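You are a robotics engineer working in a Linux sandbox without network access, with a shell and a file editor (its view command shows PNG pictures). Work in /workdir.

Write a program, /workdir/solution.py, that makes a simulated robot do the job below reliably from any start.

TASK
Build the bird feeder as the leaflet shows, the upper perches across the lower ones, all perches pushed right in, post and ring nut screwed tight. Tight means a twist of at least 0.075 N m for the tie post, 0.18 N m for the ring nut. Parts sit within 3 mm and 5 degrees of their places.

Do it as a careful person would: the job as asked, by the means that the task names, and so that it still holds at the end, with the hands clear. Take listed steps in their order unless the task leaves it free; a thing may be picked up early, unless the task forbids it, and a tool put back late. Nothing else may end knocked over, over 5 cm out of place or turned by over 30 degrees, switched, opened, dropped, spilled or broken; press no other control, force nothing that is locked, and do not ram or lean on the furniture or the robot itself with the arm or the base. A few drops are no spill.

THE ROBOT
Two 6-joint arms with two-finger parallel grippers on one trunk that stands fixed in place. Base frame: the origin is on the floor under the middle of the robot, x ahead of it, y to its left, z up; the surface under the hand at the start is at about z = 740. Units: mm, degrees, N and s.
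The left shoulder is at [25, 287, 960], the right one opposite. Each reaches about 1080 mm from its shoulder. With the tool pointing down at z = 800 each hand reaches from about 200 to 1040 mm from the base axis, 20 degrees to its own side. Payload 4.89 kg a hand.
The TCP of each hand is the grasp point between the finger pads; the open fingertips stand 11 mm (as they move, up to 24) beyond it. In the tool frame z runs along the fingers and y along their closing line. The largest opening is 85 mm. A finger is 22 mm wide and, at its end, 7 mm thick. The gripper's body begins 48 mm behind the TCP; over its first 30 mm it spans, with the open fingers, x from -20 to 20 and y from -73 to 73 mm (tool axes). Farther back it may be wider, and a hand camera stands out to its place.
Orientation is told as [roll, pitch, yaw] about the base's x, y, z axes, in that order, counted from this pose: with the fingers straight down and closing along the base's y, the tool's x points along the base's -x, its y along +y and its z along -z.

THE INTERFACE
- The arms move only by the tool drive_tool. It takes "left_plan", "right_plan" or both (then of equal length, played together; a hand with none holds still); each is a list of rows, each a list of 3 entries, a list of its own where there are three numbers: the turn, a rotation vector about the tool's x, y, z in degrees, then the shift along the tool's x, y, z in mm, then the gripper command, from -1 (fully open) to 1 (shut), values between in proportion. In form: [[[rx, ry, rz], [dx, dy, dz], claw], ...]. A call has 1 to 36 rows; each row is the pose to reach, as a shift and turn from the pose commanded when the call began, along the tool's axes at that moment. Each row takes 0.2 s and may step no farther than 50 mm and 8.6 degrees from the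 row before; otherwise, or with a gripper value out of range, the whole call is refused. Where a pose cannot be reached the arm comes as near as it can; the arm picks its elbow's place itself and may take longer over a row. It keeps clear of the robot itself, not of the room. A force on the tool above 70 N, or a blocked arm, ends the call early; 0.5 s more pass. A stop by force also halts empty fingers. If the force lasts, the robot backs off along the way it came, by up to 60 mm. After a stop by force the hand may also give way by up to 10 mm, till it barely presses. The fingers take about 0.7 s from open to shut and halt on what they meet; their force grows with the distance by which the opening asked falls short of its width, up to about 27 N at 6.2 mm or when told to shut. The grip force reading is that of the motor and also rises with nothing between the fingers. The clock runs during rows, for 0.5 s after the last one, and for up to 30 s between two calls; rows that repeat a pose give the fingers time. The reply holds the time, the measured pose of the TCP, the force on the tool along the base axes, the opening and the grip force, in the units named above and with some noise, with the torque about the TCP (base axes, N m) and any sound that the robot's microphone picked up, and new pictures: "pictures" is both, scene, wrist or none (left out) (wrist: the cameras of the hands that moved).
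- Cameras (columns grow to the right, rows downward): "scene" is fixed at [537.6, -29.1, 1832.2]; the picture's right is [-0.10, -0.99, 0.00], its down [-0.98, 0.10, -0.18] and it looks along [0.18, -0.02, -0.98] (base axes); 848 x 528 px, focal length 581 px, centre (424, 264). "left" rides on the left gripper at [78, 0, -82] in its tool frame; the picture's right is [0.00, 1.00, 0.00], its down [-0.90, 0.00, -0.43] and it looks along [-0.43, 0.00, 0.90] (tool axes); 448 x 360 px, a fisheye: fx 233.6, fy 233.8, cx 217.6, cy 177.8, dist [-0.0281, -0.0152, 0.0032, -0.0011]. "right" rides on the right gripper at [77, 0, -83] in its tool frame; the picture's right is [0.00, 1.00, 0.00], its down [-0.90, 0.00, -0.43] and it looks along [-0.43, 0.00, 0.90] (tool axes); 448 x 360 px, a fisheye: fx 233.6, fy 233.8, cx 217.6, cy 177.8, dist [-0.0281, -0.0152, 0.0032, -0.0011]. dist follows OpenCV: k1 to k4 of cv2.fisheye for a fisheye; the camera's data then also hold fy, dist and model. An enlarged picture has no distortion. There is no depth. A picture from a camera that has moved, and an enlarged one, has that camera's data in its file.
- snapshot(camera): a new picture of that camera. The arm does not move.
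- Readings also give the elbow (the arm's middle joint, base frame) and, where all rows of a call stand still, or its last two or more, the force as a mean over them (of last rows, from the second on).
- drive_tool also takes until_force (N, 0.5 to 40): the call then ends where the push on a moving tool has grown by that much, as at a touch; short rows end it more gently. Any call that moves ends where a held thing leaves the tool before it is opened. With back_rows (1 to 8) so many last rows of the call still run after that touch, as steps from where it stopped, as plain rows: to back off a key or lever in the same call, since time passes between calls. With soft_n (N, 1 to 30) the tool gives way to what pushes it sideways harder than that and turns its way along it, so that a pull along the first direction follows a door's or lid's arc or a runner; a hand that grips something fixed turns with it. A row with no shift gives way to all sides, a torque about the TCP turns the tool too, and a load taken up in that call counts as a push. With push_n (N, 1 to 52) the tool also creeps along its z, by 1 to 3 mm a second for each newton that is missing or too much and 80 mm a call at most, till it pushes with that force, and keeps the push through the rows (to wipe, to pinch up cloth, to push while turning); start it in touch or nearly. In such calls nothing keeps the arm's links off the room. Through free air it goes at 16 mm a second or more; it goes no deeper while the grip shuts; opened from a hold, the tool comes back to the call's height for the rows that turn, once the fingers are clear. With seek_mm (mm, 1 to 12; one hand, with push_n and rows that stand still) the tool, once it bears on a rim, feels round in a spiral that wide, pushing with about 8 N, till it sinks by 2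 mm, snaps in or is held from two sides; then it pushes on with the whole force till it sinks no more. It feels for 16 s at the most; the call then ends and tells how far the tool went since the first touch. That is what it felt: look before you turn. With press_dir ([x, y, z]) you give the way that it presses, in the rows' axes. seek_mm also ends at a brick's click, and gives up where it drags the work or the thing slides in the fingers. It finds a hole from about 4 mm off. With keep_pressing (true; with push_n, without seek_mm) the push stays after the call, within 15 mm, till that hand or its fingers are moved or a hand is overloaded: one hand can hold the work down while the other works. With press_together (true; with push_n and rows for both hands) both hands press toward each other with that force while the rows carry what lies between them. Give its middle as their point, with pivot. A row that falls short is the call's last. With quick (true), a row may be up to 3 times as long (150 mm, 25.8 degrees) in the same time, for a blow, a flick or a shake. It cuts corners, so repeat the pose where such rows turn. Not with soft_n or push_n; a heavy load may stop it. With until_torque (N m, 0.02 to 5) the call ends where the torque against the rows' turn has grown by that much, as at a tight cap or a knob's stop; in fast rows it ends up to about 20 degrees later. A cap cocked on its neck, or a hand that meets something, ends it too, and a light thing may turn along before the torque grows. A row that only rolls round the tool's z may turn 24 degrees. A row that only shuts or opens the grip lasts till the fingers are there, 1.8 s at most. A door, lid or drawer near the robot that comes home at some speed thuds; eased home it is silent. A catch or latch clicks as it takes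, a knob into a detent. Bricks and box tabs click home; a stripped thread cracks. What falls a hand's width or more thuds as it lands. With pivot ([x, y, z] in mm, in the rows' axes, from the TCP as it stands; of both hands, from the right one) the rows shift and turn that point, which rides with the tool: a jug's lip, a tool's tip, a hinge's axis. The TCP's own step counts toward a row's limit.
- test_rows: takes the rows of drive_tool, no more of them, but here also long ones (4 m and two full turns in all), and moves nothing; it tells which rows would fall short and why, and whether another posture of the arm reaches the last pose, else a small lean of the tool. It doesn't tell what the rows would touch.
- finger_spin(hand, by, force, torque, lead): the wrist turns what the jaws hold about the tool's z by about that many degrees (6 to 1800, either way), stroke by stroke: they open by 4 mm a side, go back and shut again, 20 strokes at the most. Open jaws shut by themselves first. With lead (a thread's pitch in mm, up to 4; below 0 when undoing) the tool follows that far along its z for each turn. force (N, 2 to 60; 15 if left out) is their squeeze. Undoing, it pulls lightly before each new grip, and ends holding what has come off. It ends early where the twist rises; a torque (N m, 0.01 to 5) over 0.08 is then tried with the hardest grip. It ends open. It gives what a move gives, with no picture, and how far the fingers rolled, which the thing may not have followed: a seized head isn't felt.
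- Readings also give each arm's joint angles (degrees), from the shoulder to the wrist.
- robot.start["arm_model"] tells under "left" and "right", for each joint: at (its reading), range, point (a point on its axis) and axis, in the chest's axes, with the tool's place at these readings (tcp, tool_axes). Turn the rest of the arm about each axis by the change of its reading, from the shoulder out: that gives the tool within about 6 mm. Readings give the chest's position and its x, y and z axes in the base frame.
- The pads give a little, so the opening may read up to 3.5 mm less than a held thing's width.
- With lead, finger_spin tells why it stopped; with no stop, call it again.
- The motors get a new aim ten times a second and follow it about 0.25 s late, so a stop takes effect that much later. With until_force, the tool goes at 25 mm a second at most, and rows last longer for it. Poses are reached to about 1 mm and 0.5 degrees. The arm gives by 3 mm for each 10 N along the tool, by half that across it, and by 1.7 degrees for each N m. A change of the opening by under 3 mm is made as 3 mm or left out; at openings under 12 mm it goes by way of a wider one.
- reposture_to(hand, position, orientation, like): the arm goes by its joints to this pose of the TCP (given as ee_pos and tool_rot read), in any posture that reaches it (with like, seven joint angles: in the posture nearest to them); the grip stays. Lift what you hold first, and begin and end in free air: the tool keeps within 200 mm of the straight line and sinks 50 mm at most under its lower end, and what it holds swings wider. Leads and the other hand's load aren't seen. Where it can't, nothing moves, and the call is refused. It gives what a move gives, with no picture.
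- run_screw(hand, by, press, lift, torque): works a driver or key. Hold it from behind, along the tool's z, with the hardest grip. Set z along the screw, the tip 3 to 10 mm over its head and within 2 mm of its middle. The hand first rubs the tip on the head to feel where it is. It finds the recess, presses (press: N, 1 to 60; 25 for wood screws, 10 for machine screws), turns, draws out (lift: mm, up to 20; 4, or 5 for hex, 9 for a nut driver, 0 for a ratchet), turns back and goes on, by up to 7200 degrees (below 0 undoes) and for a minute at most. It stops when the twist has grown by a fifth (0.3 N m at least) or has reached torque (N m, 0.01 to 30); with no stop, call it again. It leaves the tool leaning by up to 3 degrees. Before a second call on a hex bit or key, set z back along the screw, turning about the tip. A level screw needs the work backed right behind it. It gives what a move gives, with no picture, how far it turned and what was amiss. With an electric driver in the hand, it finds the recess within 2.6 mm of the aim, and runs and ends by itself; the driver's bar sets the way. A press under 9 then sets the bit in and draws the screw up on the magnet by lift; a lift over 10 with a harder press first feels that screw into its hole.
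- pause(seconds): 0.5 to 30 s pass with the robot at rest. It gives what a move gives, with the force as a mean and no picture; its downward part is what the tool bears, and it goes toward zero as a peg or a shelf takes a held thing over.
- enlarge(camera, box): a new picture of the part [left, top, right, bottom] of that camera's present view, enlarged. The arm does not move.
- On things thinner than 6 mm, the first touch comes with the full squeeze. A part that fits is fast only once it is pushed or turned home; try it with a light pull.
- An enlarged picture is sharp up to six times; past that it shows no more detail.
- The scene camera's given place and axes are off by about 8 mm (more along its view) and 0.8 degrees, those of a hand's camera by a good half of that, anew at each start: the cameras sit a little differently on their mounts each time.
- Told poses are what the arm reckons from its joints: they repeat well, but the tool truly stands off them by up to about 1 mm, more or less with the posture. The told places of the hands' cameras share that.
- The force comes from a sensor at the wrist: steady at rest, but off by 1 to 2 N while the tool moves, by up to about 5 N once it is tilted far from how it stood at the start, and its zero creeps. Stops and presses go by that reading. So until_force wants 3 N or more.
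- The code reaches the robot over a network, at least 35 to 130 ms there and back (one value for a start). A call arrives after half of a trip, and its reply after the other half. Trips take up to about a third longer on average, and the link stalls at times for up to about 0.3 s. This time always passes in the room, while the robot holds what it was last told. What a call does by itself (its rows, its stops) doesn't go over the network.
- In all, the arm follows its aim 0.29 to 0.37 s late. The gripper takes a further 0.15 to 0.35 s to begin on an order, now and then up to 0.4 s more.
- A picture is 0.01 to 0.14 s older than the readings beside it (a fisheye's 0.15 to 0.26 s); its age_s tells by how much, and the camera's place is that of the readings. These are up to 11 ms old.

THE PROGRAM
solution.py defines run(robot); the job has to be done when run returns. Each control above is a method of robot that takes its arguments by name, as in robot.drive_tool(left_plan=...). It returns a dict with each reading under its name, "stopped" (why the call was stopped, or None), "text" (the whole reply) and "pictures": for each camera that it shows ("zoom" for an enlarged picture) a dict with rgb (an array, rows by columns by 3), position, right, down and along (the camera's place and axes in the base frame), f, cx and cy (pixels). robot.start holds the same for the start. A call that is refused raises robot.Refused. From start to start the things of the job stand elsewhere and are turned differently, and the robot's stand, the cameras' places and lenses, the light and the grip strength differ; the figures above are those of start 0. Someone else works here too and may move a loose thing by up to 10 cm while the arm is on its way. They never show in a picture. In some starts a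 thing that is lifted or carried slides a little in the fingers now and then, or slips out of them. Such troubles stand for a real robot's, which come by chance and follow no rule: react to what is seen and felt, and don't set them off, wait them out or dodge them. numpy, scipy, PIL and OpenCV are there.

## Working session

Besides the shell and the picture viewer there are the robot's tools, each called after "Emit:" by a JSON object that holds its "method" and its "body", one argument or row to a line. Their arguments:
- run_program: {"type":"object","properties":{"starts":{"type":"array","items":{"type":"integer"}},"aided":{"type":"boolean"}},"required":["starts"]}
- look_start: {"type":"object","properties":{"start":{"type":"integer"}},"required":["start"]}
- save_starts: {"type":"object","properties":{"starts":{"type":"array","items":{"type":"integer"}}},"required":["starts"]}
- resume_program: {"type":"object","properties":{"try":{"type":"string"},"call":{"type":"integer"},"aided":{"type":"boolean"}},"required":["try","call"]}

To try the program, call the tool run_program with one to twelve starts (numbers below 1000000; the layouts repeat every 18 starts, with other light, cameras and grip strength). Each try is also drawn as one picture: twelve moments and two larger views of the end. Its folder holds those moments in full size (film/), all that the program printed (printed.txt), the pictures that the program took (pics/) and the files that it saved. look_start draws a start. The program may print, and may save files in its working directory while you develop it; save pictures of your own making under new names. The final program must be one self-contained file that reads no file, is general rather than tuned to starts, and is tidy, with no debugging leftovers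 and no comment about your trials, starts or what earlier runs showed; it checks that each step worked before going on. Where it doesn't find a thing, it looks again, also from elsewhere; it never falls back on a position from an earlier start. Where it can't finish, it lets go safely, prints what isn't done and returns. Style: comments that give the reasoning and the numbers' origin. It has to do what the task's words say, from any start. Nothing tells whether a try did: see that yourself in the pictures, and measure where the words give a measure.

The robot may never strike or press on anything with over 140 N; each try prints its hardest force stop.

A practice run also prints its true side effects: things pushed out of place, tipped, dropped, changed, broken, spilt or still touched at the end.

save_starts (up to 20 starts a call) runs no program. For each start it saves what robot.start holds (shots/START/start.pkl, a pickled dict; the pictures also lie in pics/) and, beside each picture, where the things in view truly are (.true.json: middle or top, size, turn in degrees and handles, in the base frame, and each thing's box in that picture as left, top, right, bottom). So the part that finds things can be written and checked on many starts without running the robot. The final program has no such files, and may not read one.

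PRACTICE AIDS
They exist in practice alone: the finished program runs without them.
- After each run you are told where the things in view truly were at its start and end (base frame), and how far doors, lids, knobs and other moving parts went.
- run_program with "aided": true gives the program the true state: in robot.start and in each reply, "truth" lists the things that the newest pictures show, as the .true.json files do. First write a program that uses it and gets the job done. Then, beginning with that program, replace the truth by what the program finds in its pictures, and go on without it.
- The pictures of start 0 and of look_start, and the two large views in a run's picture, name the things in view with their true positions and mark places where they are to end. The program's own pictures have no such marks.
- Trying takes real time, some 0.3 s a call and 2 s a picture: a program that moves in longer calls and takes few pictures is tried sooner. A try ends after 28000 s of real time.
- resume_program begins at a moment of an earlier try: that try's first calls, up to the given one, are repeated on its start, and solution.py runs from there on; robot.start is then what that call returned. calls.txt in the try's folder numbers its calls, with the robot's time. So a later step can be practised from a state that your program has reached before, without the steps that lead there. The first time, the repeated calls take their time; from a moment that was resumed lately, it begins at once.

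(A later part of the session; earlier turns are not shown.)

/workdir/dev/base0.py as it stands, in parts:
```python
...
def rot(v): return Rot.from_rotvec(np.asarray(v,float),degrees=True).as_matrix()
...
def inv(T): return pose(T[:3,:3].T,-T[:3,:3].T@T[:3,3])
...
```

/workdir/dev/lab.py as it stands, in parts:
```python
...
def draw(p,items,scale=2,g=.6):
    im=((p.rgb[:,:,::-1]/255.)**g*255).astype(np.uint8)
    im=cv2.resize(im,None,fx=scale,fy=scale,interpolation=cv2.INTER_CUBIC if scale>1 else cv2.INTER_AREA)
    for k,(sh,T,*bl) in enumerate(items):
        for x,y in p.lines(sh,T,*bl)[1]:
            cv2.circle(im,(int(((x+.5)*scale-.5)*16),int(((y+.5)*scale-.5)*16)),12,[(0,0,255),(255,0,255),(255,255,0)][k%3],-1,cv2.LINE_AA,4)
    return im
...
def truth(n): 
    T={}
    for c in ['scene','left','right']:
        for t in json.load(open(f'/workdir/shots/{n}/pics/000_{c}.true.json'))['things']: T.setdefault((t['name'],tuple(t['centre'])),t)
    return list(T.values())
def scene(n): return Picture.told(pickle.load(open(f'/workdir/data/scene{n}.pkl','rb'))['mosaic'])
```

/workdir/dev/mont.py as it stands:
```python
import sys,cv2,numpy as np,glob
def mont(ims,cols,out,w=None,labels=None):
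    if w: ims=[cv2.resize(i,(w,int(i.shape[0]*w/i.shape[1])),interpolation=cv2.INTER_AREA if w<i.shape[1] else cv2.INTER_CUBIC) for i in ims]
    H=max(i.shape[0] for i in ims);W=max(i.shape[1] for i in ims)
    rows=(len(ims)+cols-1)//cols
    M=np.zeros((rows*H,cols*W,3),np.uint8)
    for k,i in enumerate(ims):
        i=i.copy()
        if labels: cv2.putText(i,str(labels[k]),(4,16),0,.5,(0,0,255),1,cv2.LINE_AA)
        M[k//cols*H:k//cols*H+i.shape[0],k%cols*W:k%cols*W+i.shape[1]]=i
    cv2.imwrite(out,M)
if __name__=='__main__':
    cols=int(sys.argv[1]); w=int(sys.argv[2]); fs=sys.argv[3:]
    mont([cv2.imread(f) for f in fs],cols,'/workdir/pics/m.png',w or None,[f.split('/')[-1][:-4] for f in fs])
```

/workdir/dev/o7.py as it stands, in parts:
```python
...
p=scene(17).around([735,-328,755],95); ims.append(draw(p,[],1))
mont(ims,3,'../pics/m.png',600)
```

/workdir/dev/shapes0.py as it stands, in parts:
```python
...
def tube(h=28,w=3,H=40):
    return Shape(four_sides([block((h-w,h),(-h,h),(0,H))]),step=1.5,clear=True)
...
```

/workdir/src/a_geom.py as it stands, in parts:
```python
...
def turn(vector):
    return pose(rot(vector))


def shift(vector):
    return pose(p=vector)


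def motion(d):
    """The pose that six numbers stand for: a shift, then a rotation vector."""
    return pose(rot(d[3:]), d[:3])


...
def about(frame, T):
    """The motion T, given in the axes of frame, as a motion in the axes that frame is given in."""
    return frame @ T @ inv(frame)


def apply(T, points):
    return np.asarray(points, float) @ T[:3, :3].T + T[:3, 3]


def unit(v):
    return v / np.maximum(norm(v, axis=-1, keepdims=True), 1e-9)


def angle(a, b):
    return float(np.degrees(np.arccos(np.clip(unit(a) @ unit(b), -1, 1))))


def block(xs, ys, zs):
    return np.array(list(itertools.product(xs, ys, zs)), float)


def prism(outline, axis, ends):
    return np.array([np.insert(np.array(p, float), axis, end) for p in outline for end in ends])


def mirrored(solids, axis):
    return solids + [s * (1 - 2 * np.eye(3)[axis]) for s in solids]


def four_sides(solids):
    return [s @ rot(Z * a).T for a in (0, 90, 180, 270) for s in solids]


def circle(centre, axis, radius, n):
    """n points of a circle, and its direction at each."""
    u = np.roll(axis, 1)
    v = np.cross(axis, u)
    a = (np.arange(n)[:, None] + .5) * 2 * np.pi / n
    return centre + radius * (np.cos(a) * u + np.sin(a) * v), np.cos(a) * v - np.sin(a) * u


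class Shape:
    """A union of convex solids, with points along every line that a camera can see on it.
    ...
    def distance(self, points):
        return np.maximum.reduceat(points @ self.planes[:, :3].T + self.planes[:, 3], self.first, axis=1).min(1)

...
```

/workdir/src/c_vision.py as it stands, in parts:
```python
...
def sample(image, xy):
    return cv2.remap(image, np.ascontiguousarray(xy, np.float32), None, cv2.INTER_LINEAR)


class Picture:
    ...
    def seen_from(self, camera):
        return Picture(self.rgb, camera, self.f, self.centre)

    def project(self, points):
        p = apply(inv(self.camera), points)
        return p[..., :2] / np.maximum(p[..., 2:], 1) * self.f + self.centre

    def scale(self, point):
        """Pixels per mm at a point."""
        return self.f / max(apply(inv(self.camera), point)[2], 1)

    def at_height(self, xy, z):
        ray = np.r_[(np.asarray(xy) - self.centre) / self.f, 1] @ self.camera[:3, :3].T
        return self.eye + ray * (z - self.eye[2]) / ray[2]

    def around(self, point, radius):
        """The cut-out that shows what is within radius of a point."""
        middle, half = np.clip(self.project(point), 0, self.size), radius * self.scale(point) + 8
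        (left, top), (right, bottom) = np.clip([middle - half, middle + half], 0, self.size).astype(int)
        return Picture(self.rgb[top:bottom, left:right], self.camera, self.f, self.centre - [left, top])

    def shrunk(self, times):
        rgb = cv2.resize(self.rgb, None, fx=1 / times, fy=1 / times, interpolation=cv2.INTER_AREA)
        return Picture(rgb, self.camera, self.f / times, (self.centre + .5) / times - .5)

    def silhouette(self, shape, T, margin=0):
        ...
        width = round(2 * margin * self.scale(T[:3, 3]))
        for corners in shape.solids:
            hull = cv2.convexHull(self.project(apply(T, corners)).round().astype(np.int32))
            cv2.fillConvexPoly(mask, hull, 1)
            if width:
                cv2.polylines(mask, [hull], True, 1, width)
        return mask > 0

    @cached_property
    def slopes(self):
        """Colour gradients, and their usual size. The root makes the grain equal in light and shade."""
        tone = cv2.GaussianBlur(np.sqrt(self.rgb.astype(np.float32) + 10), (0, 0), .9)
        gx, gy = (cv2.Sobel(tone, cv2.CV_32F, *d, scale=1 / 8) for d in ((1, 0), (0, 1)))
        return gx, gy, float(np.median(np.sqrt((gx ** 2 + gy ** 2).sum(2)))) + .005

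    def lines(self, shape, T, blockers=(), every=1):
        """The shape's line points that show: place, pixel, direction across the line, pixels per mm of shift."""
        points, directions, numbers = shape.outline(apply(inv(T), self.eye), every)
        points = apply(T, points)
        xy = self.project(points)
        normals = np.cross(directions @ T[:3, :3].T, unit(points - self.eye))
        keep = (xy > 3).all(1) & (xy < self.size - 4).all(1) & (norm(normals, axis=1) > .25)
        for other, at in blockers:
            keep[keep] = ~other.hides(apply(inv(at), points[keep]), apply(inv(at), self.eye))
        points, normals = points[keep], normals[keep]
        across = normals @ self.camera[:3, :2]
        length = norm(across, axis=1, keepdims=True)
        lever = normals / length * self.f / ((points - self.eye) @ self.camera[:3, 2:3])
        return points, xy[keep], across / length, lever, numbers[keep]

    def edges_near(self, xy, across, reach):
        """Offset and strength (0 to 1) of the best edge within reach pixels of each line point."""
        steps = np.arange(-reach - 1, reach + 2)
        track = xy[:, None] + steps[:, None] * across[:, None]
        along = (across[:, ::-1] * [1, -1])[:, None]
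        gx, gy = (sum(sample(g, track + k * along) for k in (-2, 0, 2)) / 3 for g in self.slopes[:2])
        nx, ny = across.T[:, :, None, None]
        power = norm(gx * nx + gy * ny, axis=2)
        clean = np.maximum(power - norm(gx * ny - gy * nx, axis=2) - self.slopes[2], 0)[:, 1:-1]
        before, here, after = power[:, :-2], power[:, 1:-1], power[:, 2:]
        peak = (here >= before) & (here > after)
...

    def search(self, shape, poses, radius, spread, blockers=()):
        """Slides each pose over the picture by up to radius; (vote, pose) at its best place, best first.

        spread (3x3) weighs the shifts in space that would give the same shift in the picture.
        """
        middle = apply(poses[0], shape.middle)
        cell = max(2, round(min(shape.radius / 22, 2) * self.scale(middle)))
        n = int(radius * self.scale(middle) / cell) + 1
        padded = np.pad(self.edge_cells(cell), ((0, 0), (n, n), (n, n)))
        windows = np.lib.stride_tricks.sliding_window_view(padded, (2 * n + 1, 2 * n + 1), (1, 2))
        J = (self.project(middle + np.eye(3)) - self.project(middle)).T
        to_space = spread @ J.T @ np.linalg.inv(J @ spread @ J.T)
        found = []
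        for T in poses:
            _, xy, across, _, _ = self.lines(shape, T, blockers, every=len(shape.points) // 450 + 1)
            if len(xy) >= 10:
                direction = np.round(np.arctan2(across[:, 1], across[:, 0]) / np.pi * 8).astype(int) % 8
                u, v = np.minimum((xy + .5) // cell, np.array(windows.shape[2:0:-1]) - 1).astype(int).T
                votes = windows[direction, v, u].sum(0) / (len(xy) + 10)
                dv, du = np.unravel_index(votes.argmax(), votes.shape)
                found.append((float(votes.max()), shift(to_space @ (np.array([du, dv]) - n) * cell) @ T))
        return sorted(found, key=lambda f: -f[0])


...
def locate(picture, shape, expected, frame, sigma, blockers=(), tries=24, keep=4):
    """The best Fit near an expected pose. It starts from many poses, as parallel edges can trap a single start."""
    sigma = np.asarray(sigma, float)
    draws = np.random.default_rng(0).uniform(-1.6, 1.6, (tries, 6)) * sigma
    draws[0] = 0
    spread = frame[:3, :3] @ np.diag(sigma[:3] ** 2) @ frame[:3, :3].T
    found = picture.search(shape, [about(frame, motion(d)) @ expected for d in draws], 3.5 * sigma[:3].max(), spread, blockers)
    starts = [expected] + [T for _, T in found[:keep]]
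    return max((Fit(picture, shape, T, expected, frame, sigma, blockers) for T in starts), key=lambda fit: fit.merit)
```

View /workdir/pics/m.png

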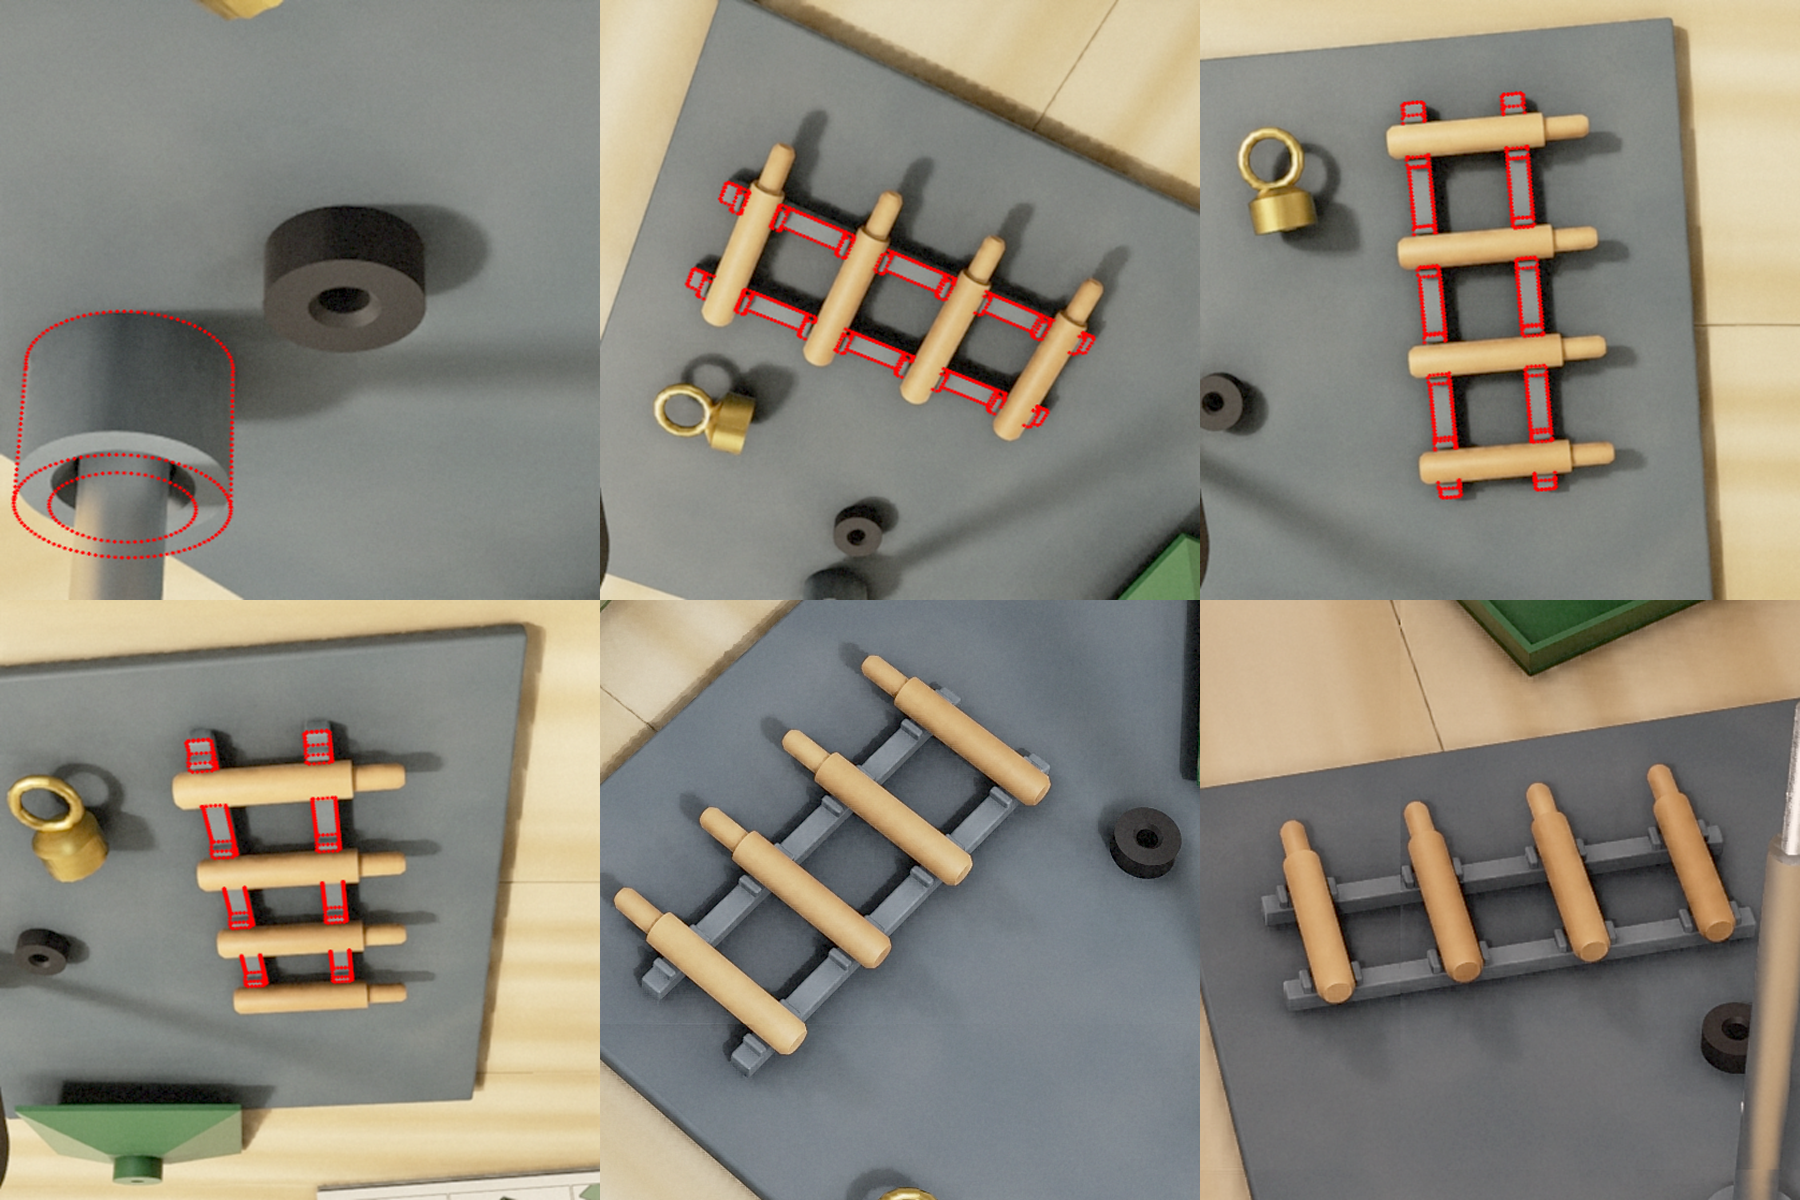

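```bash
cd /workdir/src; cat > b_parts.py <<'E'
# --------------------------------------------------------------------- parts
# The kit's sizes, as measured in the hand cameras' pictures (to about 0.2 mm).

def dish_shape():
    def wall(section):
        return np.array([(x, side * x, z) for x, z in section for side in (-1, 1)])

    rim = wall([(64.8, 3.8), (67, 15), (64, 15), (61.1, 3.8)])
    socket = wall([(28, 3.8), (28, 26), (25.9, 26), (25, 24.9), (25, 3.8)])
    floors = [block((-64.8, 64.8), (-64.8, 64.8), (0, 3.8)), block((-25, 25), (-25, 25), (3.8, 16))]
    return Shape(four_sides([rim, socket]) + floors, turned=[(Z, [(16, 2.9), (26.5, 2.9), (28, 2)])], step=2.5)


def collar_shape():
    """Slots and perch holes face +x and -x; the lips on the plain walls enter the dish or a tube."""
    lip = np.vstack([block((-24.7, 24.7), (21.55, 24.65), (3, 61)), block((-22.55, 22.55), (21.55, 23.65), (0, 64))])
    jamb = prism([(12, 8), (27.8, 8), (27.8, 56), (14, 56), (12, 54)], 0, (24, 28))
    plain = [block((-28, 28), (24.65, 27.8), (8, 56)), lip]
    slotted = mirrored([jamb], 1) + [block((24, 28), (-12, 12), (8, 28)), block((9, 24), (-10, 10), (8, 28))]
    return Shape(mirrored(plain, 1) + mirrored(slotted, 0), circles=[(Z * 18 + X * x, X, 5.5) for x in (-28, 28)])


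def port_shape():
    """The cheeks point along +x; the collar's wall runs in the groove between the two flanges."""
    flange = [(-13.2, -13.55), (13.2, -13.55), (15, -11.75), (15, 14), (-15, 14), (-15, -11.75)]
    cheek = prism([(-2.13, -13.55), (11.8, -13.55), (11.8, 6.4), (4.8, 14), (-2.13, 14)], 1, (10.4, 13))
    return Shape([prism(flange, 0, (-12, -9.4)), prism(flange, 0, (-4.93, -2.13)),
                  block((-9.4, -4.93), (-11.72, 11.72), (-13.55, 14)), block((-2.13, 11.8), (-13, 13), (-13.55, -11)),
                  block((9.2, 11.8), (-13, 13), (-13.55, -3.5))] + mirrored([cheek], 1),
                 circles=[(X * -2.13, X, 7)], step=1)


def roof_shape():
    slopes = np.vstack([block((-58, 58), (-58, 58), (7, 9)), block((-16, 16), (-16, 16), (24,))])
    return Shape([slopes, block((-24.6, 24.6), (-24.6, 24.6), (0, 7))], turned=[(Z, [(24, 13.8), (36, 13.8)])],
                 circles=[(Z * 36, Z, 3.4)], step=2)


def turns(axis, count):
    return [turn(axis * 360 * k / count) for k in range(count)]


class Kind:
    """One kind of part.

    alike: the turns that leave it as it is. ups: its directions that can point up when it lies loose, likeliest first.
    pinches: (closing direction, width, best place for the pads) of the ways to hold it.
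    """

    def __init__(self, name, count, colour, shape, alike, ups, pinches):
        self.name, self.count, self.colour, self.shape = name, count, colour, shape
        self.alike, self.ups, self.pinches = alike, ups, pinches


ROUND = 24  # a round part is planned as if it had this many sides
DISH = Kind("dish", 1, "green", dish_shape(), turns(Z, 4), [Z], [(Y, 56, Z * 18)])
COLLAR = Kind("collar", 2, "green", collar_shape(), turns(Z, 2), [Z, Y, X, -Z], [(Y, 55.6, Z * 36), (X, 56, Z * 36)])
ROOF = Kind("roof", 1, "green", roof_shape(), turns(Z, 4), [Z, -Z], [(Y, 27.6, Z * 31)])
PORT = Kind("port", 4, "yellow", port_shape(), turns(Z, 1), [Z, X, -X, Y, -Y, -Z], [(Y, 26, X * 5)])
TUBE = Kind("tube", 2, "clear", Shape(four_sides([block((24.95, 28), (-28, 28), (0, 40))]), clear=True),
            turns(Z, 4), [Z, X], [(Y, 56, Z * 22)])
PERCH = Kind("perch", 4, "wood", Shape(turned=[(X, [(-37.5, 2.8), (-36, 4), (-20.7, 4), (-20.7, 6), (36, 6), (37.5, 4.7)])]),
             turns(X, ROUND), [Z], [(Y, 12, X * 9)])
POST = Kind("post", 1, "grey", Shape(turned=[(Z, [(0, 6.5), (180, 6.5), (180, 2.9), (232.5, 2.9), (234, 2)])], step=2),
            turns(Z, ROUND), [Z, X], [(Y, 13, Z * 120)])
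WASHER = Kind("washer", 1, "black", Shape(turned=[(Z, [(0, 11), (9, 11)])], circles=[(Z * 9, Z, 4.9)], step=1),
              turns(Z, ROUND), [Z, X], [(Y, 22, Z * 5)])
NUT = Kind("ring nut", 1, "yellow", Shape(turned=[(Z, [(0, 12), (12, 12), (18, 5)])], hoop=(Z * 27, X, 10, 2), step=1),
           turns(Z, ROUND), [rot(Z * a) @ X for a in range(0, 180, 30)] + [Z], [(Y, 24, Z * 6)])
KINDS = [DISH, ROOF, COLLAR, PORT, NUT, PERCH, WASHER, POST, TUBE]


E
cd ../dev; cat > o8.py <<'E'
from lab import *
K={k.name.split()[-1]:k for k in KINDS}
out={}
for n in range(18):
    S=scene(n); tr=truth(n); t0=time.time()
    t=[t for t in tr if 'dish' in t['name']][0]; T=shift(t['centre'])@turn(Z*t['yaw'])@shift(-Z*14)
    F=locate(S.around(T[:3,3],150),DISH.shape,T,shift(T[:3,3]),[14,14,8,.8,.8,1],tries=30)
    corr=T@inv(F.pose); S=S.seen_from(corr@S.camera); line=[f'{n} dish {F.score:.2f} {six(inv(T)@F.pose)}']; things=[('dish',T)]
    for t in tr:
        k=K[t['name'].split()[-1]]
        if k is DISH or t['tilt']>30: continue
        T=shift(t['centre'])@turn(Z*t['yaw'])@shift(-k.shape.middle); ti=max(1,t['tilt']*.8)
        F=locate(S.around(t['centre'],k.shape.radius+25),k.shape,T,shift(t['centre']),[4,4,2,ti,ti,1],tries=24 if ti<2 else 100)
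        line.append(f'{k.name[:3]} {F.score:.2f}'); things.append((k.name,F.pose))
    print(*line,f'{time.time()-t0:.1f}s'); out[n]=(S.camera,things)
pickle.dump(out,open('../data/poses.pkl','wb'))
E
time python3 o8.py
```

```text
0 dish 0.65 [-11.64 -16.63   0.69  -0.59   0.33  -0.31] col 0.54 por 0.68 per 0.61 por 0.63 per 0.59 tub 0.72 col 0.58 por 0.69 per 0.61 per 0.66 tub 0.68 roo 0.57 was 0.65 pos 0.59 1.2s
1 dish 0.52 [-13.82 -24.86   4.74  -1.01   0.62  -0.15] col 0.42 por 0.52 per 0.64 por 0.54 per 0.56 tub 0.47 col 0.44 por 0.54 per 0.58 por 0.62 per 0.61 tub 0.44 roo 0.39 was 0.48 pos 0.53 1.1s
2 dish 0.56 [  1.78 -12.06  -4.53  -0.4   -0.43  -0.14] col 0.45 por 0.65 per 0.67 por 0.70 per 0.60 tub 0.65 col 0.47 por 0.64 per 0.62 por 0.73 per 0.64 tub 0.64 roo 0.56 was 0.66 pos 0.50 1.2s
3 dish 0.60 [18.59 15.    7.09  0.45 -0.6  -0.06] col 0.49 por 0.53 per 0.60 por 0.64 per 0.57 tub 0.60 col 0.51 por 0.57 per 0.58 por 0.51 per 0.61 tub 0.40 roo 0.60 was 0.63 pos 0.55 1.3s
4 dish 0.53 [-13.17 -25.03 -11.97  -0.64   0.42  -0.41] col 0.56 por 0.66 per 0.61 por 0.64 per 0.56 tub 0.66 col 0.49 por 0.64 per 0.58 por 0.62 per 0.62 tub 0.62 roo 0.57 was 0.62 pos 0.57 1.2s
5 dish 0.56 [-1.56  7.11 -6.04 -0.17  0.29 -0.13] col 0.46 por 0.70 per 0.65 por 0.56 per 0.59 tub 0.53 col 0.43 por 0.64 per 0.61 por 0.64 per 0.66 tub 0.47 roo 0.66 was 0.58 pos 0.54 1.3s
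6 dish 0.66 [-10.37  17.92  11.43   0.96   0.3    0.43] col 0.53 por 0.62 per 0.62 por 0.60 per 0.58 tub 0.64 col 0.53 por 0.62 per 0.61 por 0.59 per 0.64 tub 0.56 roo 0.56 was 0.66 pos 0.61 1.4s
7 dish 0.62 [10.19  2.56 -6.74  0.25 -0.39  0.19] col 0.47 por 0.57 per 0.62 por 0.56 per 0.60 tub 0.66 col 0.54 por 0.56 per 0.62 por 0.60 per 0.66 tub 0.53 roo 0.61 was 0.67 pos 0.59 1.3s
8 dish 0.60 [-6.79 -9.2  -2.21 -0.54  0.63 -0.66] col 0.33 por 0.59 per 0.67 por 0.58 per 0.64 tub 0.55 col 0.44 por 0.63 per 0.66 por 0.62 per 0.69 tub 0.61 roo 0.48 was 0.65 pos 0.60 1.4s
9 dish 0.59 [-3.45  4.92 -8.02  0.57  0.18  0.12] col 0.51 por 0.72 per 0.63 por 0.70 per 0.57 tub 0.51 col 0.53 por 0.73 per 0.60 per 0.63 tub 0.69 roo 0.58 was 0.63 pos 0.47 1.2s
10 dish 0.56 [11.92 -0.26 -0.99 -0.43 -0.67  0.87] col 0.44 por 0.70 per 0.63 por 0.62 per 0.59 tub 0.60 col 0.50 por 0.67 per 0.59 per 0.60 tub 0.51 roo 0.50 was 0.66 pos 0.65 1.4s
11 dish 0.63 [ 8.51 -1.04 -5.73 -0.28 -0.2  -0.48] col 0.57 por 0.61 per 0.68 por 0.80 per 0.64 tub 0.76 col 0.60 por 0.62 per 0.64 por 0.67 per 0.68 tub 0.64 roo 0.61 was 0.62 pos 0.63 1.4s
12 dish 0.66 [-28.7    1.4    2.38   0.37   0.94   0.18] col 0.49 por 0.51 per 0.66 por 0.61 per 0.62 tub 0.58 col 0.48 por 0.61 per 0.63 por 0.66 per 0.63 tub 0.52 roo 0.48 was 0.58 pos 0.67 1.4s
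13 dish 0.64 [ 7.8  25.31  6.69  1.07  0.01 -1.33] col 0.56 por 0.62 per 0.72 por 0.65 per 0.67 tub 0.60 col 0.60 por 0.72 per 0.68 por 0.58 per 0.73 tub 0.75 roo 0.66 was 0.70 pos 0.68 1.4s
14 dish 0.55 [-3.81 12.76  0.67  0.34  0.32 -0.36] col 0.42 por 0.61 per 0.69 por 0.55 per 0.62 tub 0.64 col 0.47 por 0.59 per 0.64 por 0.64 per 0.70 tub 0.49 roo 0.65 was 0.61 pos 0.57 1.3s
15 dish 0.58 [10.04 15.04 -4.84  0.26 -0.2  -0.68] col 0.46 por 0.64 per 0.69 por 0.58 per 0.65 tub 0.64 col 0.53 por 0.62 per 0.64 por 0.56 per 0.70 tub 0.49 roo 0.60 was 0.67 pos 0.56 1.3s
16 dish 0.62 [ -1.65 -16.74   2.67  -0.79   0.31  -0.17] col 0.41 por 0.63 per 0.69 por 0.61 per 0.66 tub 0.57 col 0.46 por 0.64 per 0.66 por 0.73 per 0.67 tub 0.49 roo 0.54 was 0.57 pos 0.62 1.4s
17 dish 0.58 [-2.36  4.66  0.18 -0.39  0.37 -0.4 ] col 0.41 por 0.55 per 0.69 por 0.53 per 0.64 tub 0.51 col 0.48 por 0.40 per 0.62 por 0.58 per 0.63 tub 0.55 roo 0.43 was 0.40 pos 0.43 1.3s
real	0m24.152s
user	0m24.106s
sys	0m0.180s
```

```bash
cd /workdir/dev; cat > o9.py <<'E'
from lab import *
K={k.name:k for k in KINDS}
out=pickle.load(open('../data/poses.pkl','rb'))
W=600; im=np.full((W,2*W,3),255,np.uint8)
col={'dish':(0,120,0),'collar':(0,200,0),'roof':(100,200,100),'port':(0,200,255),'perch':(0,0,255),'washer':(0,0,0),'post':(200,0,200),'tube':(255,200,0),'table':(60,110,160),'tray':(255,0,0),'leaf':(150,150,150),'nut':(0,130,255)}
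rng=np.random.default_rng(0)
for n in range(18):
    cam,things=out[n]; S=scene(n).seen_from(cam).shrunk(2); S.rgb=cv2.blur(S.rgb,(3,3)); L=np.log(S.rgb+4.); D=things[0][1][:3,3]
    cl={}
    for name,T in things:
        m=cv2.erode(S.silhouette(K[name].shape,T).astype(np.uint8),np.ones((3,3)))>0
        cl.setdefault(name,[]).append(L[m])
    def patch(c,rx,ry): return sample(L.astype(np.float32),S.project(c+rng.uniform(-1,1,(1,300,3))*[rx,ry,0]))[0]
    cl['table']=[patch(D+[-130,-30,0],25,70),patch(D+[130,-30,0],25,60),patch(D+[0,530,0],150,30),patch(D+[250,450,0],50,50)]
    pe=np.mean([T[:3,3] for k,T in things if k=='perch'],0)
    cl['tray']=[patch(pe+[120,0,-13],10,30),patch(pe+[0,-60,-13],60,10)]
    ref=np.median(np.vstack(cl['table'][:2]),0); tray=np.median(np.vstack(cl['tray']),0)
    print(n,'table',np.exp(ref).round(),(ref-ref[1])[[0,2]],'tray',(tray-ref)[1].round(2),(tray-tray[1])[[0,2]])
    for k,v in cl.items():
        if k in('tube','post'): continue
        v=np.vstack(v); v=v[rng.integers(len(v),size=60)]-ref
        for r,g,b in v:
            cv2.circle(im,(int(300+(r-g)*250),int(200-(b-g)*170)),1,col[k],-1)
            cv2.circle(im,(int(W+480+g*130),int(200-(b-g)*170)),1,col[k],-1)
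for k in range(-10,11):
    cv2.putText(im,f'{k*.2:.1f}',(int(290+k*50),590),0,.35,0) if abs(k)<6 else 0; cv2.putText(im,f'{k*.2:.1f}',(0,int(203-k*34)),0,.35,0);  cv2.putText(im,f'{k*.5:.1f}',(int(W+470+k*65),590),0,.35,0) if k>-8 else 0
cv2.imwrite('../pics/m.png',im)
E
time python3 o9.py
```

```text
0 table [202. 164. 115.] [ 0.21 -0.35] tray -0.77 [-0.02  0.03]
1 table [176. 152. 110.] [ 0.14 -0.32] tray -0.88 [-0.14  0.09]
2 table [179. 142.  98.] [ 0.23 -0.37] tray -0.81 [-0.03  0.02]
3 table [160. 133.  92.] [ 0.18 -0.37] tray -0.81 [-0.08  0.02]
4 table [183. 151. 106.] [ 0.19 -0.36] tray -0.79 [-0.06  0.02]
5 table [151. 131.  98.] [ 0.15 -0.29] tray -0.86 [-0.16  0.12]
6 table [205. 195. 160.] [ 0.05 -0.2 ] tray -0.7 [-0.17  0.13]
7 table [179. 153. 105.] [ 0.16 -0.37] tray -0.84 [-0.07 -0.02]
8 table [169. 142. 101.] [ 0.17 -0.34] tray -0.75 [-0.12  0.1 ]
9 table [163. 137.  96.] [ 0.17 -0.36] tray -0.79 [-0.12  0.07]
10 table [176. 147. 104.] [ 0.18 -0.35] tray -0.77 [-0.11  0.07]
11 table [155. 131.  88.] [ 0.17 -0.4 ] tray -0.72 [-0.05 -0.06]
12 table [186. 165. 123.] [ 0.12 -0.29] tray -0.75 [-0.12  0.09]
13 table [179. 162. 122.] [ 0.1  -0.29] tray -0.87 [-0.16  0.07]
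14 table [180. 148. 101.] [ 0.2  -0.38] tray -0.85 [-0.07  0.03]
15 table [168. 145. 100.] [ 0.15 -0.37] tray -0.86 [-0.11  0.03]
16 table [203. 171. 126.] [ 0.17 -0.31] tray -0.82 [-0.06  0.05]
17 table [178. 141.  98.] [ 0.24 -0.37] tray -0.94 [-0.02  0.03]
real	0m1.718s
user	0m1.633s
sys	0m0.294s
```

View /workdir/pics/m.png

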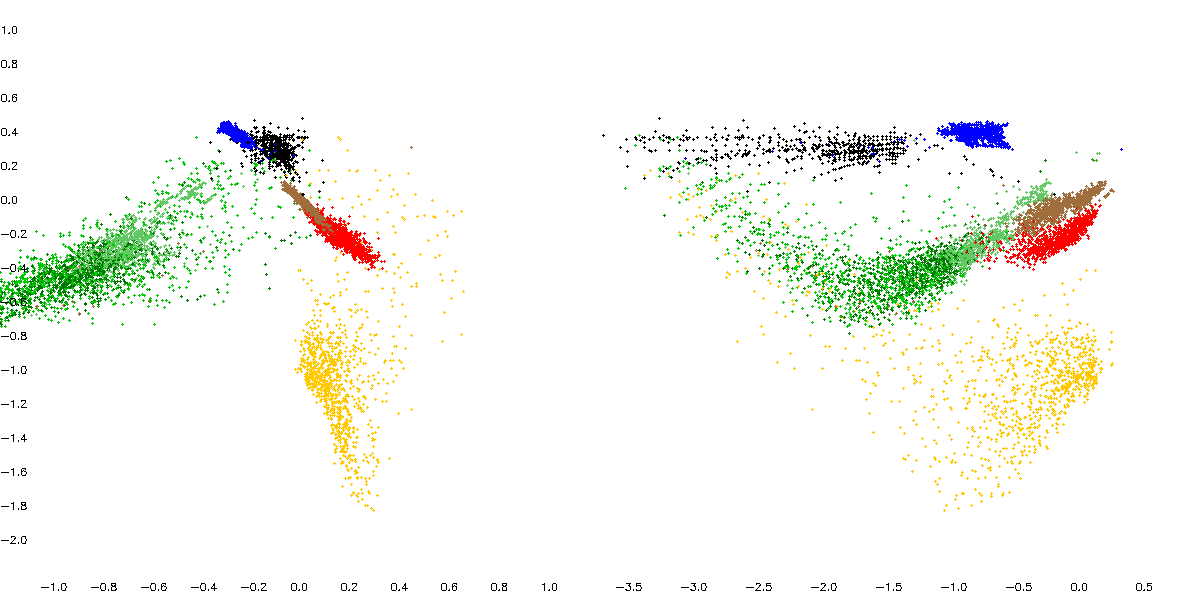

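```bash
cd /workdir/dev; cat > o10.py <<'E'
from lab import *
from scipy.optimize import least_squares
out=pickle.load(open('../data/poses.pkl','rb'))
S=scene(12).seen_from(out[12][0])
a=S.at_height(np.array([821,257])*2,740);b=S.at_height(np.array([1181,514])*2,740);c=S.at_height(np.array([1317,396])*2,741); print(a,b,norm(a-b),norm(b-c))
back=unit(np.cross(a-b,Z))
o=least_squares(lambda x:S.project(b+back*x[0]+Z*x[1])-np.array([1389,167])*2,[100,250]); print(o.x,o.fun,np.hypot(*o.x),np.degrees(np.arctan2(*o.x)))
E
python3 o10.py
```

```text
[987.13 330.15 740.  ] [972.03 -91.47 740.  ] 421.88911487672215 187.78016498025218
[149.65 261.6 ] [-0.  0.] 301.3760809352414 29.772525461622415
```

```bash
cd /workdir/src; python3 - <<'E'
s=open('b_parts.py').read()
s=s.replace('''KINDS = [DISH''','''LEAFLET = Kind("leaflet", 1, "white", Shape([prism([(-75, 0), (-73, 0), (77, 261), (75, 261)], 1, (-210, 210))], step=6),
               turns(Z, 1), [Z], [])
KINDS = [DISH''')
open('b_parts.py','w').write(s)
s=open('c_vision.py').read()
s=s.replace('''    def search(self, shape, poses, radius, spread, blockers=()):
        """Slides each pose over the picture by up to radius; (vote, pose) at its best place, best first.''','''    def search(self, shape, poses, radius, spread, step, blockers=()):
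        """Slides each pose over the picture in steps, by up to radius; (vote, pose) at its best place, best first.''')
s=s.replace("cell = max(2, round(min(shape.radius / 22, 2) * self.scale(middle)))","cell = max(2, round(step * self.scale(middle)))")
s=s.replace('''    found = picture.search(shape, [about(frame, motion(d)) @ expected for d in draws], 3.5 * sigma[:3].max(), spread, blockers)
''','''    poses = [about(frame, motion(d)) @ expected for d in draws]
    found = picture.search(shape, poses, 3.5 * sigma[:3].max(), spread, min(shape.radius / 22, 2), blockers)
''')
s=s.replace('''    def shrunk(self, times):
''','''    def shrunk(self, times):
        times = max(1, round(times))
''')
s=s.replace('''    def lines(self, shape''','''    @cached_property
    def colours(self):
        """Masks by colour. Hues are log ratios to green, set so that the table's wood reads alike in any light."""
        tone = np.log(cv2.blur(self.rgb, (3, 3)).astype(np.float32) + 4)
        light = tone[..., 1]
        red, blue = tone[..., 0] - light, tone[..., 2] - light
        wood = (red > 0) & (blue > -.7) & (blue < -.12)
        if wood.mean() > .1:
            red, blue = red - np.median(red[wood]) + .17, blue - np.median(blue[wood]) - .33
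        around = cv2.resize(cv2.medianBlur(cv2.resize(self.rgb[..., 1], (128, 128)), 15), tuple(self.size))
        green, yellow = (red < -.15) & (blue < -.1), (red > -.05) & (blue < -.8)
        return {"green": green, "yellow": yellow, "wood": (red > 0) & (blue < -.22) & ~yellow,
                "black": (light < np.log(around + 4.0) - .4) & ~green & ~yellow,
                "white": (blue > -.2) & (light > np.median(light) - .2) & ~green, "any": ~green & ~yellow}

    @cached_property
    def corners(self):
        """How much there is of edges in two directions at each pixel: parts have them, seams and tray rims do not."""
        gx, gy, grain = self.slopes
        xx, xy, yy = ((a * b).sum(2) for a, b in ((gx, gx), (gx, gy), (gy, gy)))
        weight = np.maximum(xx + yy - 4 * grain ** 2, 0) / (xx + yy + 16 * grain ** 2) / (xx + yy + 1e-9)
        xx, xy, yy = (cv2.GaussianBlur(m * weight, (0, 0), 6) for m in (xx, xy, yy))
        return np.maximum((xx + yy) / 2 - np.hypot((xx - yy) / 2, xy), 0)

    def lines(self, shape''')
s+='''def resting_poses(kind, floor):
    """The kind lying every way that it can on a level floor, middle over the origin, in 6 degree steps of turn."""
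    poses = []
    for up in kind.ups:
        lying = turn(unit(np.cross(up, Z) if abs(up[2]) < 1 else X) * angle(up, Z)) @ shift(-kind.shape.middle)
        lying = shift(Z * (floor - apply(lying, kind.shape.corners)[:, 2].min())) @ lying
        repeats = sum(np.allclose(S[:3, :3] @ up, up) for S in kind.alike)
        poses += [turn(Z * a) @ lying for a in np.arange(0, 360 / repeats, 6 if repeats < ROUND else 360)]
    return poses


def overlap(a, at_a, b, at_b):
    """Do two shapes claim the same space, or one stand within the other?"""
    if norm(apply(at_a, a.middle) - apply(at_b, b.middle)) > a.radius + b.radius:
        return False
    for shape, other, T in ((a, b, inv(at_b) @ at_a), (b, a, inv(at_a) @ at_b)):
        if np.mean(other.distance(apply(T, shape.points[::7])) < -.5) > .04:
            return True
    return False


def find(picture, kind, wanted, known, within, unsure=4):
    """Fits of up to wanted parts of a kind that lie loose in a picture, best first.

    known: (shape, pose) of what is accounted for. within(point): may a part lie there? unsure: mm of doubt in height.
    """
    shape, level = kind.shape, picture.at_height(picture.size / 2, TRAY)
    coarse = picture.overview = getattr(picture, "overview", None) or picture.shrunk(picture.scale(level))
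    gate = coarse.colours[kind.colour]
    free = np.ones(gate.shape, bool)
    for other, T in known:
        free &= ~coarse.silhouette(other, T, 3)
    width = min(shape.radius, 60) * coarse.scale(level)
    lure = gate if kind.colour in ("green", "yellow", "white") else coarse.corners * cv2.blur(gate * 1.0, (9, 9))
    lure = (lure * free).astype(np.float32)
    resting = resting_poses(kind, TRAY - 3)
    height = np.mean([T[2] @ np.r_[shape.middle, 1] for T in resting])
    fits, looks = [], 0
    for _ in range(400):
        heat = cv2.blur(lure, (int(width) | 1,) * 2)
        row, column = np.unravel_index(heat.argmax(), heat.shape)
        sure = sum(fit.score > SURE for fit in fits) >= wanted
        if sure or heat.max() < (.1 if lure.max() == 1 else .002) or looks >= 25 + 3 * wanted:
            break
        spot = coarse.at_height([column, row], height)
        cv2.circle(lure, (int(column), int(row)), int(.7 * width), 0, -1)
        if not within(spot):
            continue
        looks += 1
        near = picture.around(spot, 2.1 * shape.radius + 10)
        near = near.shrunk(near.scale(spot) * shape.radius / 110)
        blockers = [(s, T) for s, T in known if not s.clear and norm(apply(T, s.middle) - spot) < s.radius + 2 * shape.radius]
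        found = near.search(shape, [shift(spot * [1, 1, 0]) @ T for T in resting], shape.radius, np.diag([1, 1, 1e-4]), shape.radius / 25)
        trials = []
        for vote, T in found[:8]:
            if vote > .75 * found[0][0] and not any(near_alike(kind, T, other, 8, 14) for other in trials):
                trials.append(T)
        best = None
        for T in trials[:4]:
            for _ in range(2):
                lean = min(9, 450 / shape.radius)
                fit = locate(near, shape, T, shift(apply(T, shape.middle)), [3, 3, unsure, lean, lean, 3], blockers, tries=30, keep=2)
                T = fit.pose
                if fit.score < .2 or fit.score > SURE:
                    break
            inside = coarse.silhouette(shape, T)
            fit.merit = fit.score - max(0, .6 - gate[inside].mean()) if inside.any() else 0
            if not any(overlap(shape, T, *other) for other in known) and (best is None or fit.merit > best.merit):
                best = fit
        if best is not None and best.merit > LIKELY:
            rivals = [fit for fit in fits if overlap(shape, best.pose, shape, fit.pose)]
            if all(fit.merit < best.merit for fit in rivals):
                fits = [fit for fit in fits if fit not in rivals] + [best]
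            if best.score > SURE:
                lure[coarse.silhouette(shape, best.pose, 3)] = 0
    return sorted(fits, key=lambda fit: -fit.merit)[:wanted]


def near_alike(kind, A, B, mm, degrees):
    """Are two poses of a part the same, within limits, if its symmetry is allowed for?"""
    if norm(apply(A, kind.shape.middle) - apply(B, kind.shape.middle)) > mm:
        return False
    return any(np.trace((inv(A) @ B @ S)[:3, :3]) > 1 + 2 * np.cos(np.radians(degrees)) for S in kind.alike)


TABLE, TRAY = 740, 749
LIKELY, SURE = .3, .47
'''
s=s.replace('"any": ~green & ~yellow}','"any": ~green & ~yellow}')
open('c_vision.py','w').write(s)
s=open('b_parts.py').read()
s=s.replace('"clear", Shape','"any", Shape').replace('"grey", Shape','"any", Shape')
open('b_parts.py','w').write(s)
E
cd ../dev; cat > o11.py <<'E'
from lab import *
K={k.name:k for k in KINDS}
out=pickle.load(open('../data/poses.pkl','rb'))
ims=[]
for n in map(int,sys.argv[1:]):
    cam,things=out[n]; S=scene(n).seen_from(cam); tr=truth(n); D=things[0][1][:3,3]
    within=lambda p: D[0]-210<p[0]<1250 and abs(p[1]-D[1])<600
    known=[]; line=[]
    for k in [LEAFLET]+KINDS:
        t0=time.time(); fs=find(S,k,k.count,known,within); known+=[(k.shape,f.pose) for f in fs]
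        s=''
        for f in fs:
            c=apply(f.pose,k.shape.middle); e=[norm(c-t['centre']) for t in tr if k.name in t['name'] and (k.name!='port' or 'collar' not in t['name'])]
            s+=f' {f.merit:.2f}'+(f'!{min(e):.0f}' if e and min(e)>6 else '')
        line.append(f'{k.name[:4]}{s}'+(' MISSING' if len(fs)<k.count else '')+f' ({time.time()-t0:.1f})')
    print(n,*line,flush=True)
    ims.append(draw(S.around(D,520).shrunk(2),known,1))
    pickle.dump([T for _,T in known],open(f'../data/found{n}.pkl','wb'))
mont(ims[:2],2,'../pics/m.png',1000)
E
export OMP_NUM_THREADS=1 OPENBLAS_NUM_THREADS=1; (python3 o11.py 0 1 2 3 4 5 6 7 8 > /tmp/a.txt & python3 o11.py 17 12 9 10 11 13 14 15 16 > /tmp/b.txt; wait); cat /tmp/a.txt /tmp/b.txt
```

```text
0 leaf 0.53 (0.5) dish 0.58 (0.4) roof 0.56 (0.1) coll 0.59 0.56 (0.6) port 0.71!7 0.70 0.68 0.63 (1.1) ring 0.34 (0.3) perc 0.65!10 0.63!9 0.62!10 0.61!10 (2.8) wash 0.48!398 (0.2) post 0.53!9 (11.0) tube 0.50!352 0.50!550 (0.7)
1 leaf 0.72 (1.8) dish 0.53 (0.6) roof 0.40 (1.4) coll 0.46 0.45 (1.5) port 0.60 0.55 0.54 0.53 (1.1) ring 0.35 (0.5) perc 0.65!10 0.62!10 0.62!10 0.37!342 (7.2) wash 0.49 (0.1) post 0.52!262 (0.4) tube 0.48 0.47 (9.9)
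2 leaf 0.66 (0.6) dish 0.48 (0.2) roof 0.61 (0.2) coll 0.49 0.48 (0.8) port 0.73 0.71 0.66 0.64 (1.2) ring 0.44 (0.2) perc 0.67!11 0.65!11 0.64!11 0.63!11 (6.2) wash 0.65 (0.1) post 0.49!9 (1.0) tube 0.60 0.50!422 (3.0)
3 leaf 0.60 (1.0) dish 0.45 (2.7) roof 0.60 (0.3) coll 0.54 0.52 (0.8) port 0.64 0.57 0.55 0.53 (1.3) ring MISSING (1.9) perc 0.60!10 0.59!11 0.58!11 0.58!10 (2.9) wash 0.64 (0.2) post 0.66!742 (9.1) tube 0.52!324 0.48!331 (3.5)
4 leaf 0.59 (0.5) dish 0.44 (2.7) roof 0.57 (0.3) coll 0.58 0.51 (1.2) port 0.66 0.65 0.63 0.61 (1.2) ring MISSING (0.7) perc 0.65!11 0.63!11 0.61!11 0.33!380 (6.6) wash 0.61 (0.1) post 0.53!632 (6.4) tube 0.64 0.50!417 (2.2)
5 leaf 0.64 (0.7) dish 0.50 (0.2) roof 0.67 (0.1) coll 0.47 0.46 (2.4) port 0.71 0.63 0.63 0.55 (1.3) ring 0.42 (0.3) perc 0.64!9 0.63!9 0.63!9 0.63!9 (2.1) wash 0.59 (0.1) post 0.58!6 (2.1) tube 0.64!327 0.58!320 (0.9)
6 leaf 0.59 (1.0) dish 0.50 (0.3) roof 0.59 (0.2) coll 0.56 0.55 (0.8) port 0.62 0.62 0.62 0.59 (1.1) ring MISSING (0.3) perc 0.62!10 0.60!8 0.58!9 MISSING (9.1) wash 0.66 (0.1) post 0.65!762 (9.8) tube 0.62 0.56 (7.3)
7 leaf 0.56 (0.4) dish 0.53 (0.2) roof 0.55!7 (0.2) coll 0.56 0.49 (0.8) port 0.61 0.57 0.56 0.56 (1.4) ring 0.53 (0.3) perc 0.59!9 0.58!8 0.55!9 0.55!8 (0.8) wash 0.67 (0.3) post 0.62!789 (9.2) tube 0.64 0.53 (4.3)
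8 leaf 0.66 (1.2) dish 0.49 (0.6) roof 0.51 (0.1) coll 0.46 0.46 (2.2) port 0.63 0.62 0.59 0.58 (1.1) ring MISSING (0.3) perc 0.63!9 0.62!9 0.61!9 0.61!9 (1.7) wash 0.65 (0.1) post 0.51!8 (0.6) tube 0.57!378 0.54 (2.0)
17 leaf MISSING (0.3) dish 0.41!6 (3.9) roof 0.42 (2.7) coll 0.50 0.38!9 (2.5) port 0.61!9 0.55 0.54 MISSING (10.5) ring 0.48 (0.4) perc 0.67!14 0.49!352 0.47!446 0.44!305 (6.9) wash 0.52 (0.5) post 0.51!166 (1.8) tube 0.51 0.51 (9.7)
12 leaf 0.49 (1.8) dish 0.52 (0.3) roof 0.53 (0.2) coll 0.51 0.49 (0.5) port 0.65 0.60 0.60 0.49 (0.9) ring 0.52 (0.2) perc 0.63!8 0.63!10 0.62!10 0.62!9 (1.1) wash 0.58 (0.1) post 0.61 (0.2) tube 0.57 0.51 (2.2)
9 leaf 0.69 (0.6) dish 0.50 (0.3) roof 0.58 (0.2) coll 0.57 0.53 (1.0) port 0.73 0.73 0.69 0.45!7 (2.1) ring MISSING (0.3) perc 0.65!11 0.63!10 0.63!10 0.63!11 (7.7) wash 0.64 (0.1) post 0.62!349 (4.8) tube 0.56!8 0.52!530 (3.9)
10 leaf 0.64 (0.9) dish 0.49 (0.3) roof 0.58 (0.2) coll 0.53 0.46 (2.1) port 0.70 0.66 0.62 0.59 (1.1) ring MISSING (0.3) perc 0.62!10 0.62!9 0.61!10 0.61!11 (4.0) wash 0.66 (0.1) post 0.40!738 (15.4) tube 0.61 0.49 (2.5)
11 leaf 0.31 (1.0) dish 0.49 (0.2) roof 0.59 (0.1) coll 0.65 0.61 (0.7) port 0.80 0.71!7 0.62 0.60 (3.1) ring 0.55 (2.9) perc 0.68!10 0.67!10 0.66!10 0.45!455 (8.7) wash 0.61 (0.3) post 0.48!7 (1.8) tube 0.75 0.67!436 (3.1)
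13 leaf 0.49 (0.3) dish 0.50 (0.2) roof 0.61 (0.2) coll 0.64 0.59 (0.9) port 0.73 0.66 0.64 0.59 (1.3) ring 0.50 (0.3) perc 0.70!10 0.69!10 0.69!10 0.68!10 (3.4) wash 0.64!495 (0.1) post 0.57 (6.5) tube 0.54!583 0.50!404 (0.6)
14 leaf 0.47 (0.3) dish 0.52 (0.3) roof 0.65 (0.2) coll 0.48 0.45 (3.8) port 0.64 0.63 0.61 0.56 (1.4) ring 0.55 (0.3) perc 0.69!9 0.68!9 0.68!9 0.67!9 (2.3) wash 0.35!476 (0.1) post 0.49 (3.5) tube 0.51!409 0.50!369 (0.8)
15 leaf 0.65 (0.6) dish 0.47 (3.0) roof 0.59 (0.2) coll 0.56 0.48 (1.5) port 0.64 0.62 0.58 0.57 (1.4) ring 0.45 (0.3) perc 0.69!9 0.68!9 0.67!9 0.67!9 (2.7) wash 0.67 (0.1) post 0.82!797 (12.7) tube 0.69!374 0.50 (1.2)
16 leaf 0.50 (0.8) dish 0.47 (0.7) roof 0.58 (0.1) coll 0.51 0.50 (1.8) port 0.75 0.64 0.63 0.43 (2.2) ring 0.56 (0.3) perc 0.66!9 0.66!9 0.66!9 0.65!8 (2.6) wash 0.57 (0.1) post 0.47 (6.8) tube 0.58 0.51 (3.5)
```

```bash
cd /workdir/dev; cat > o12.py <<'E'
from lab import *
K={k.name:k for k in KINDS}
out=pickle.load(open('../data/poses.pkl','rb'))
ims=[];lab=[]
for n,idx in [(0,[-1,-2,-4]),(3,[-1,-3]),(4,[-1,-3]),(5,[-1]),(13,[-1,-4]),(15,[-3]),(1,[-3])]:
    S=scene(n).seen_from(out[n][0]); F=pickle.load(open(f'../data/found{n}.pkl','rb'))
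    for i in idx:
        k={-1:TUBE,-2:TUBE,-3:POST,-4:WASHER}[i]; c=apply(F[i],k.shape.middle)
        p=S.around(c,k.shape.radius+30); ims.append(draw(p,[(k.shape,F[i])],330/p.size.max())); lab.append(f'{n} {c.round()}')
mont(ims,6,'../pics/m.png',None,lab)
E
python3 o12.py
```

```text
(no output)
```

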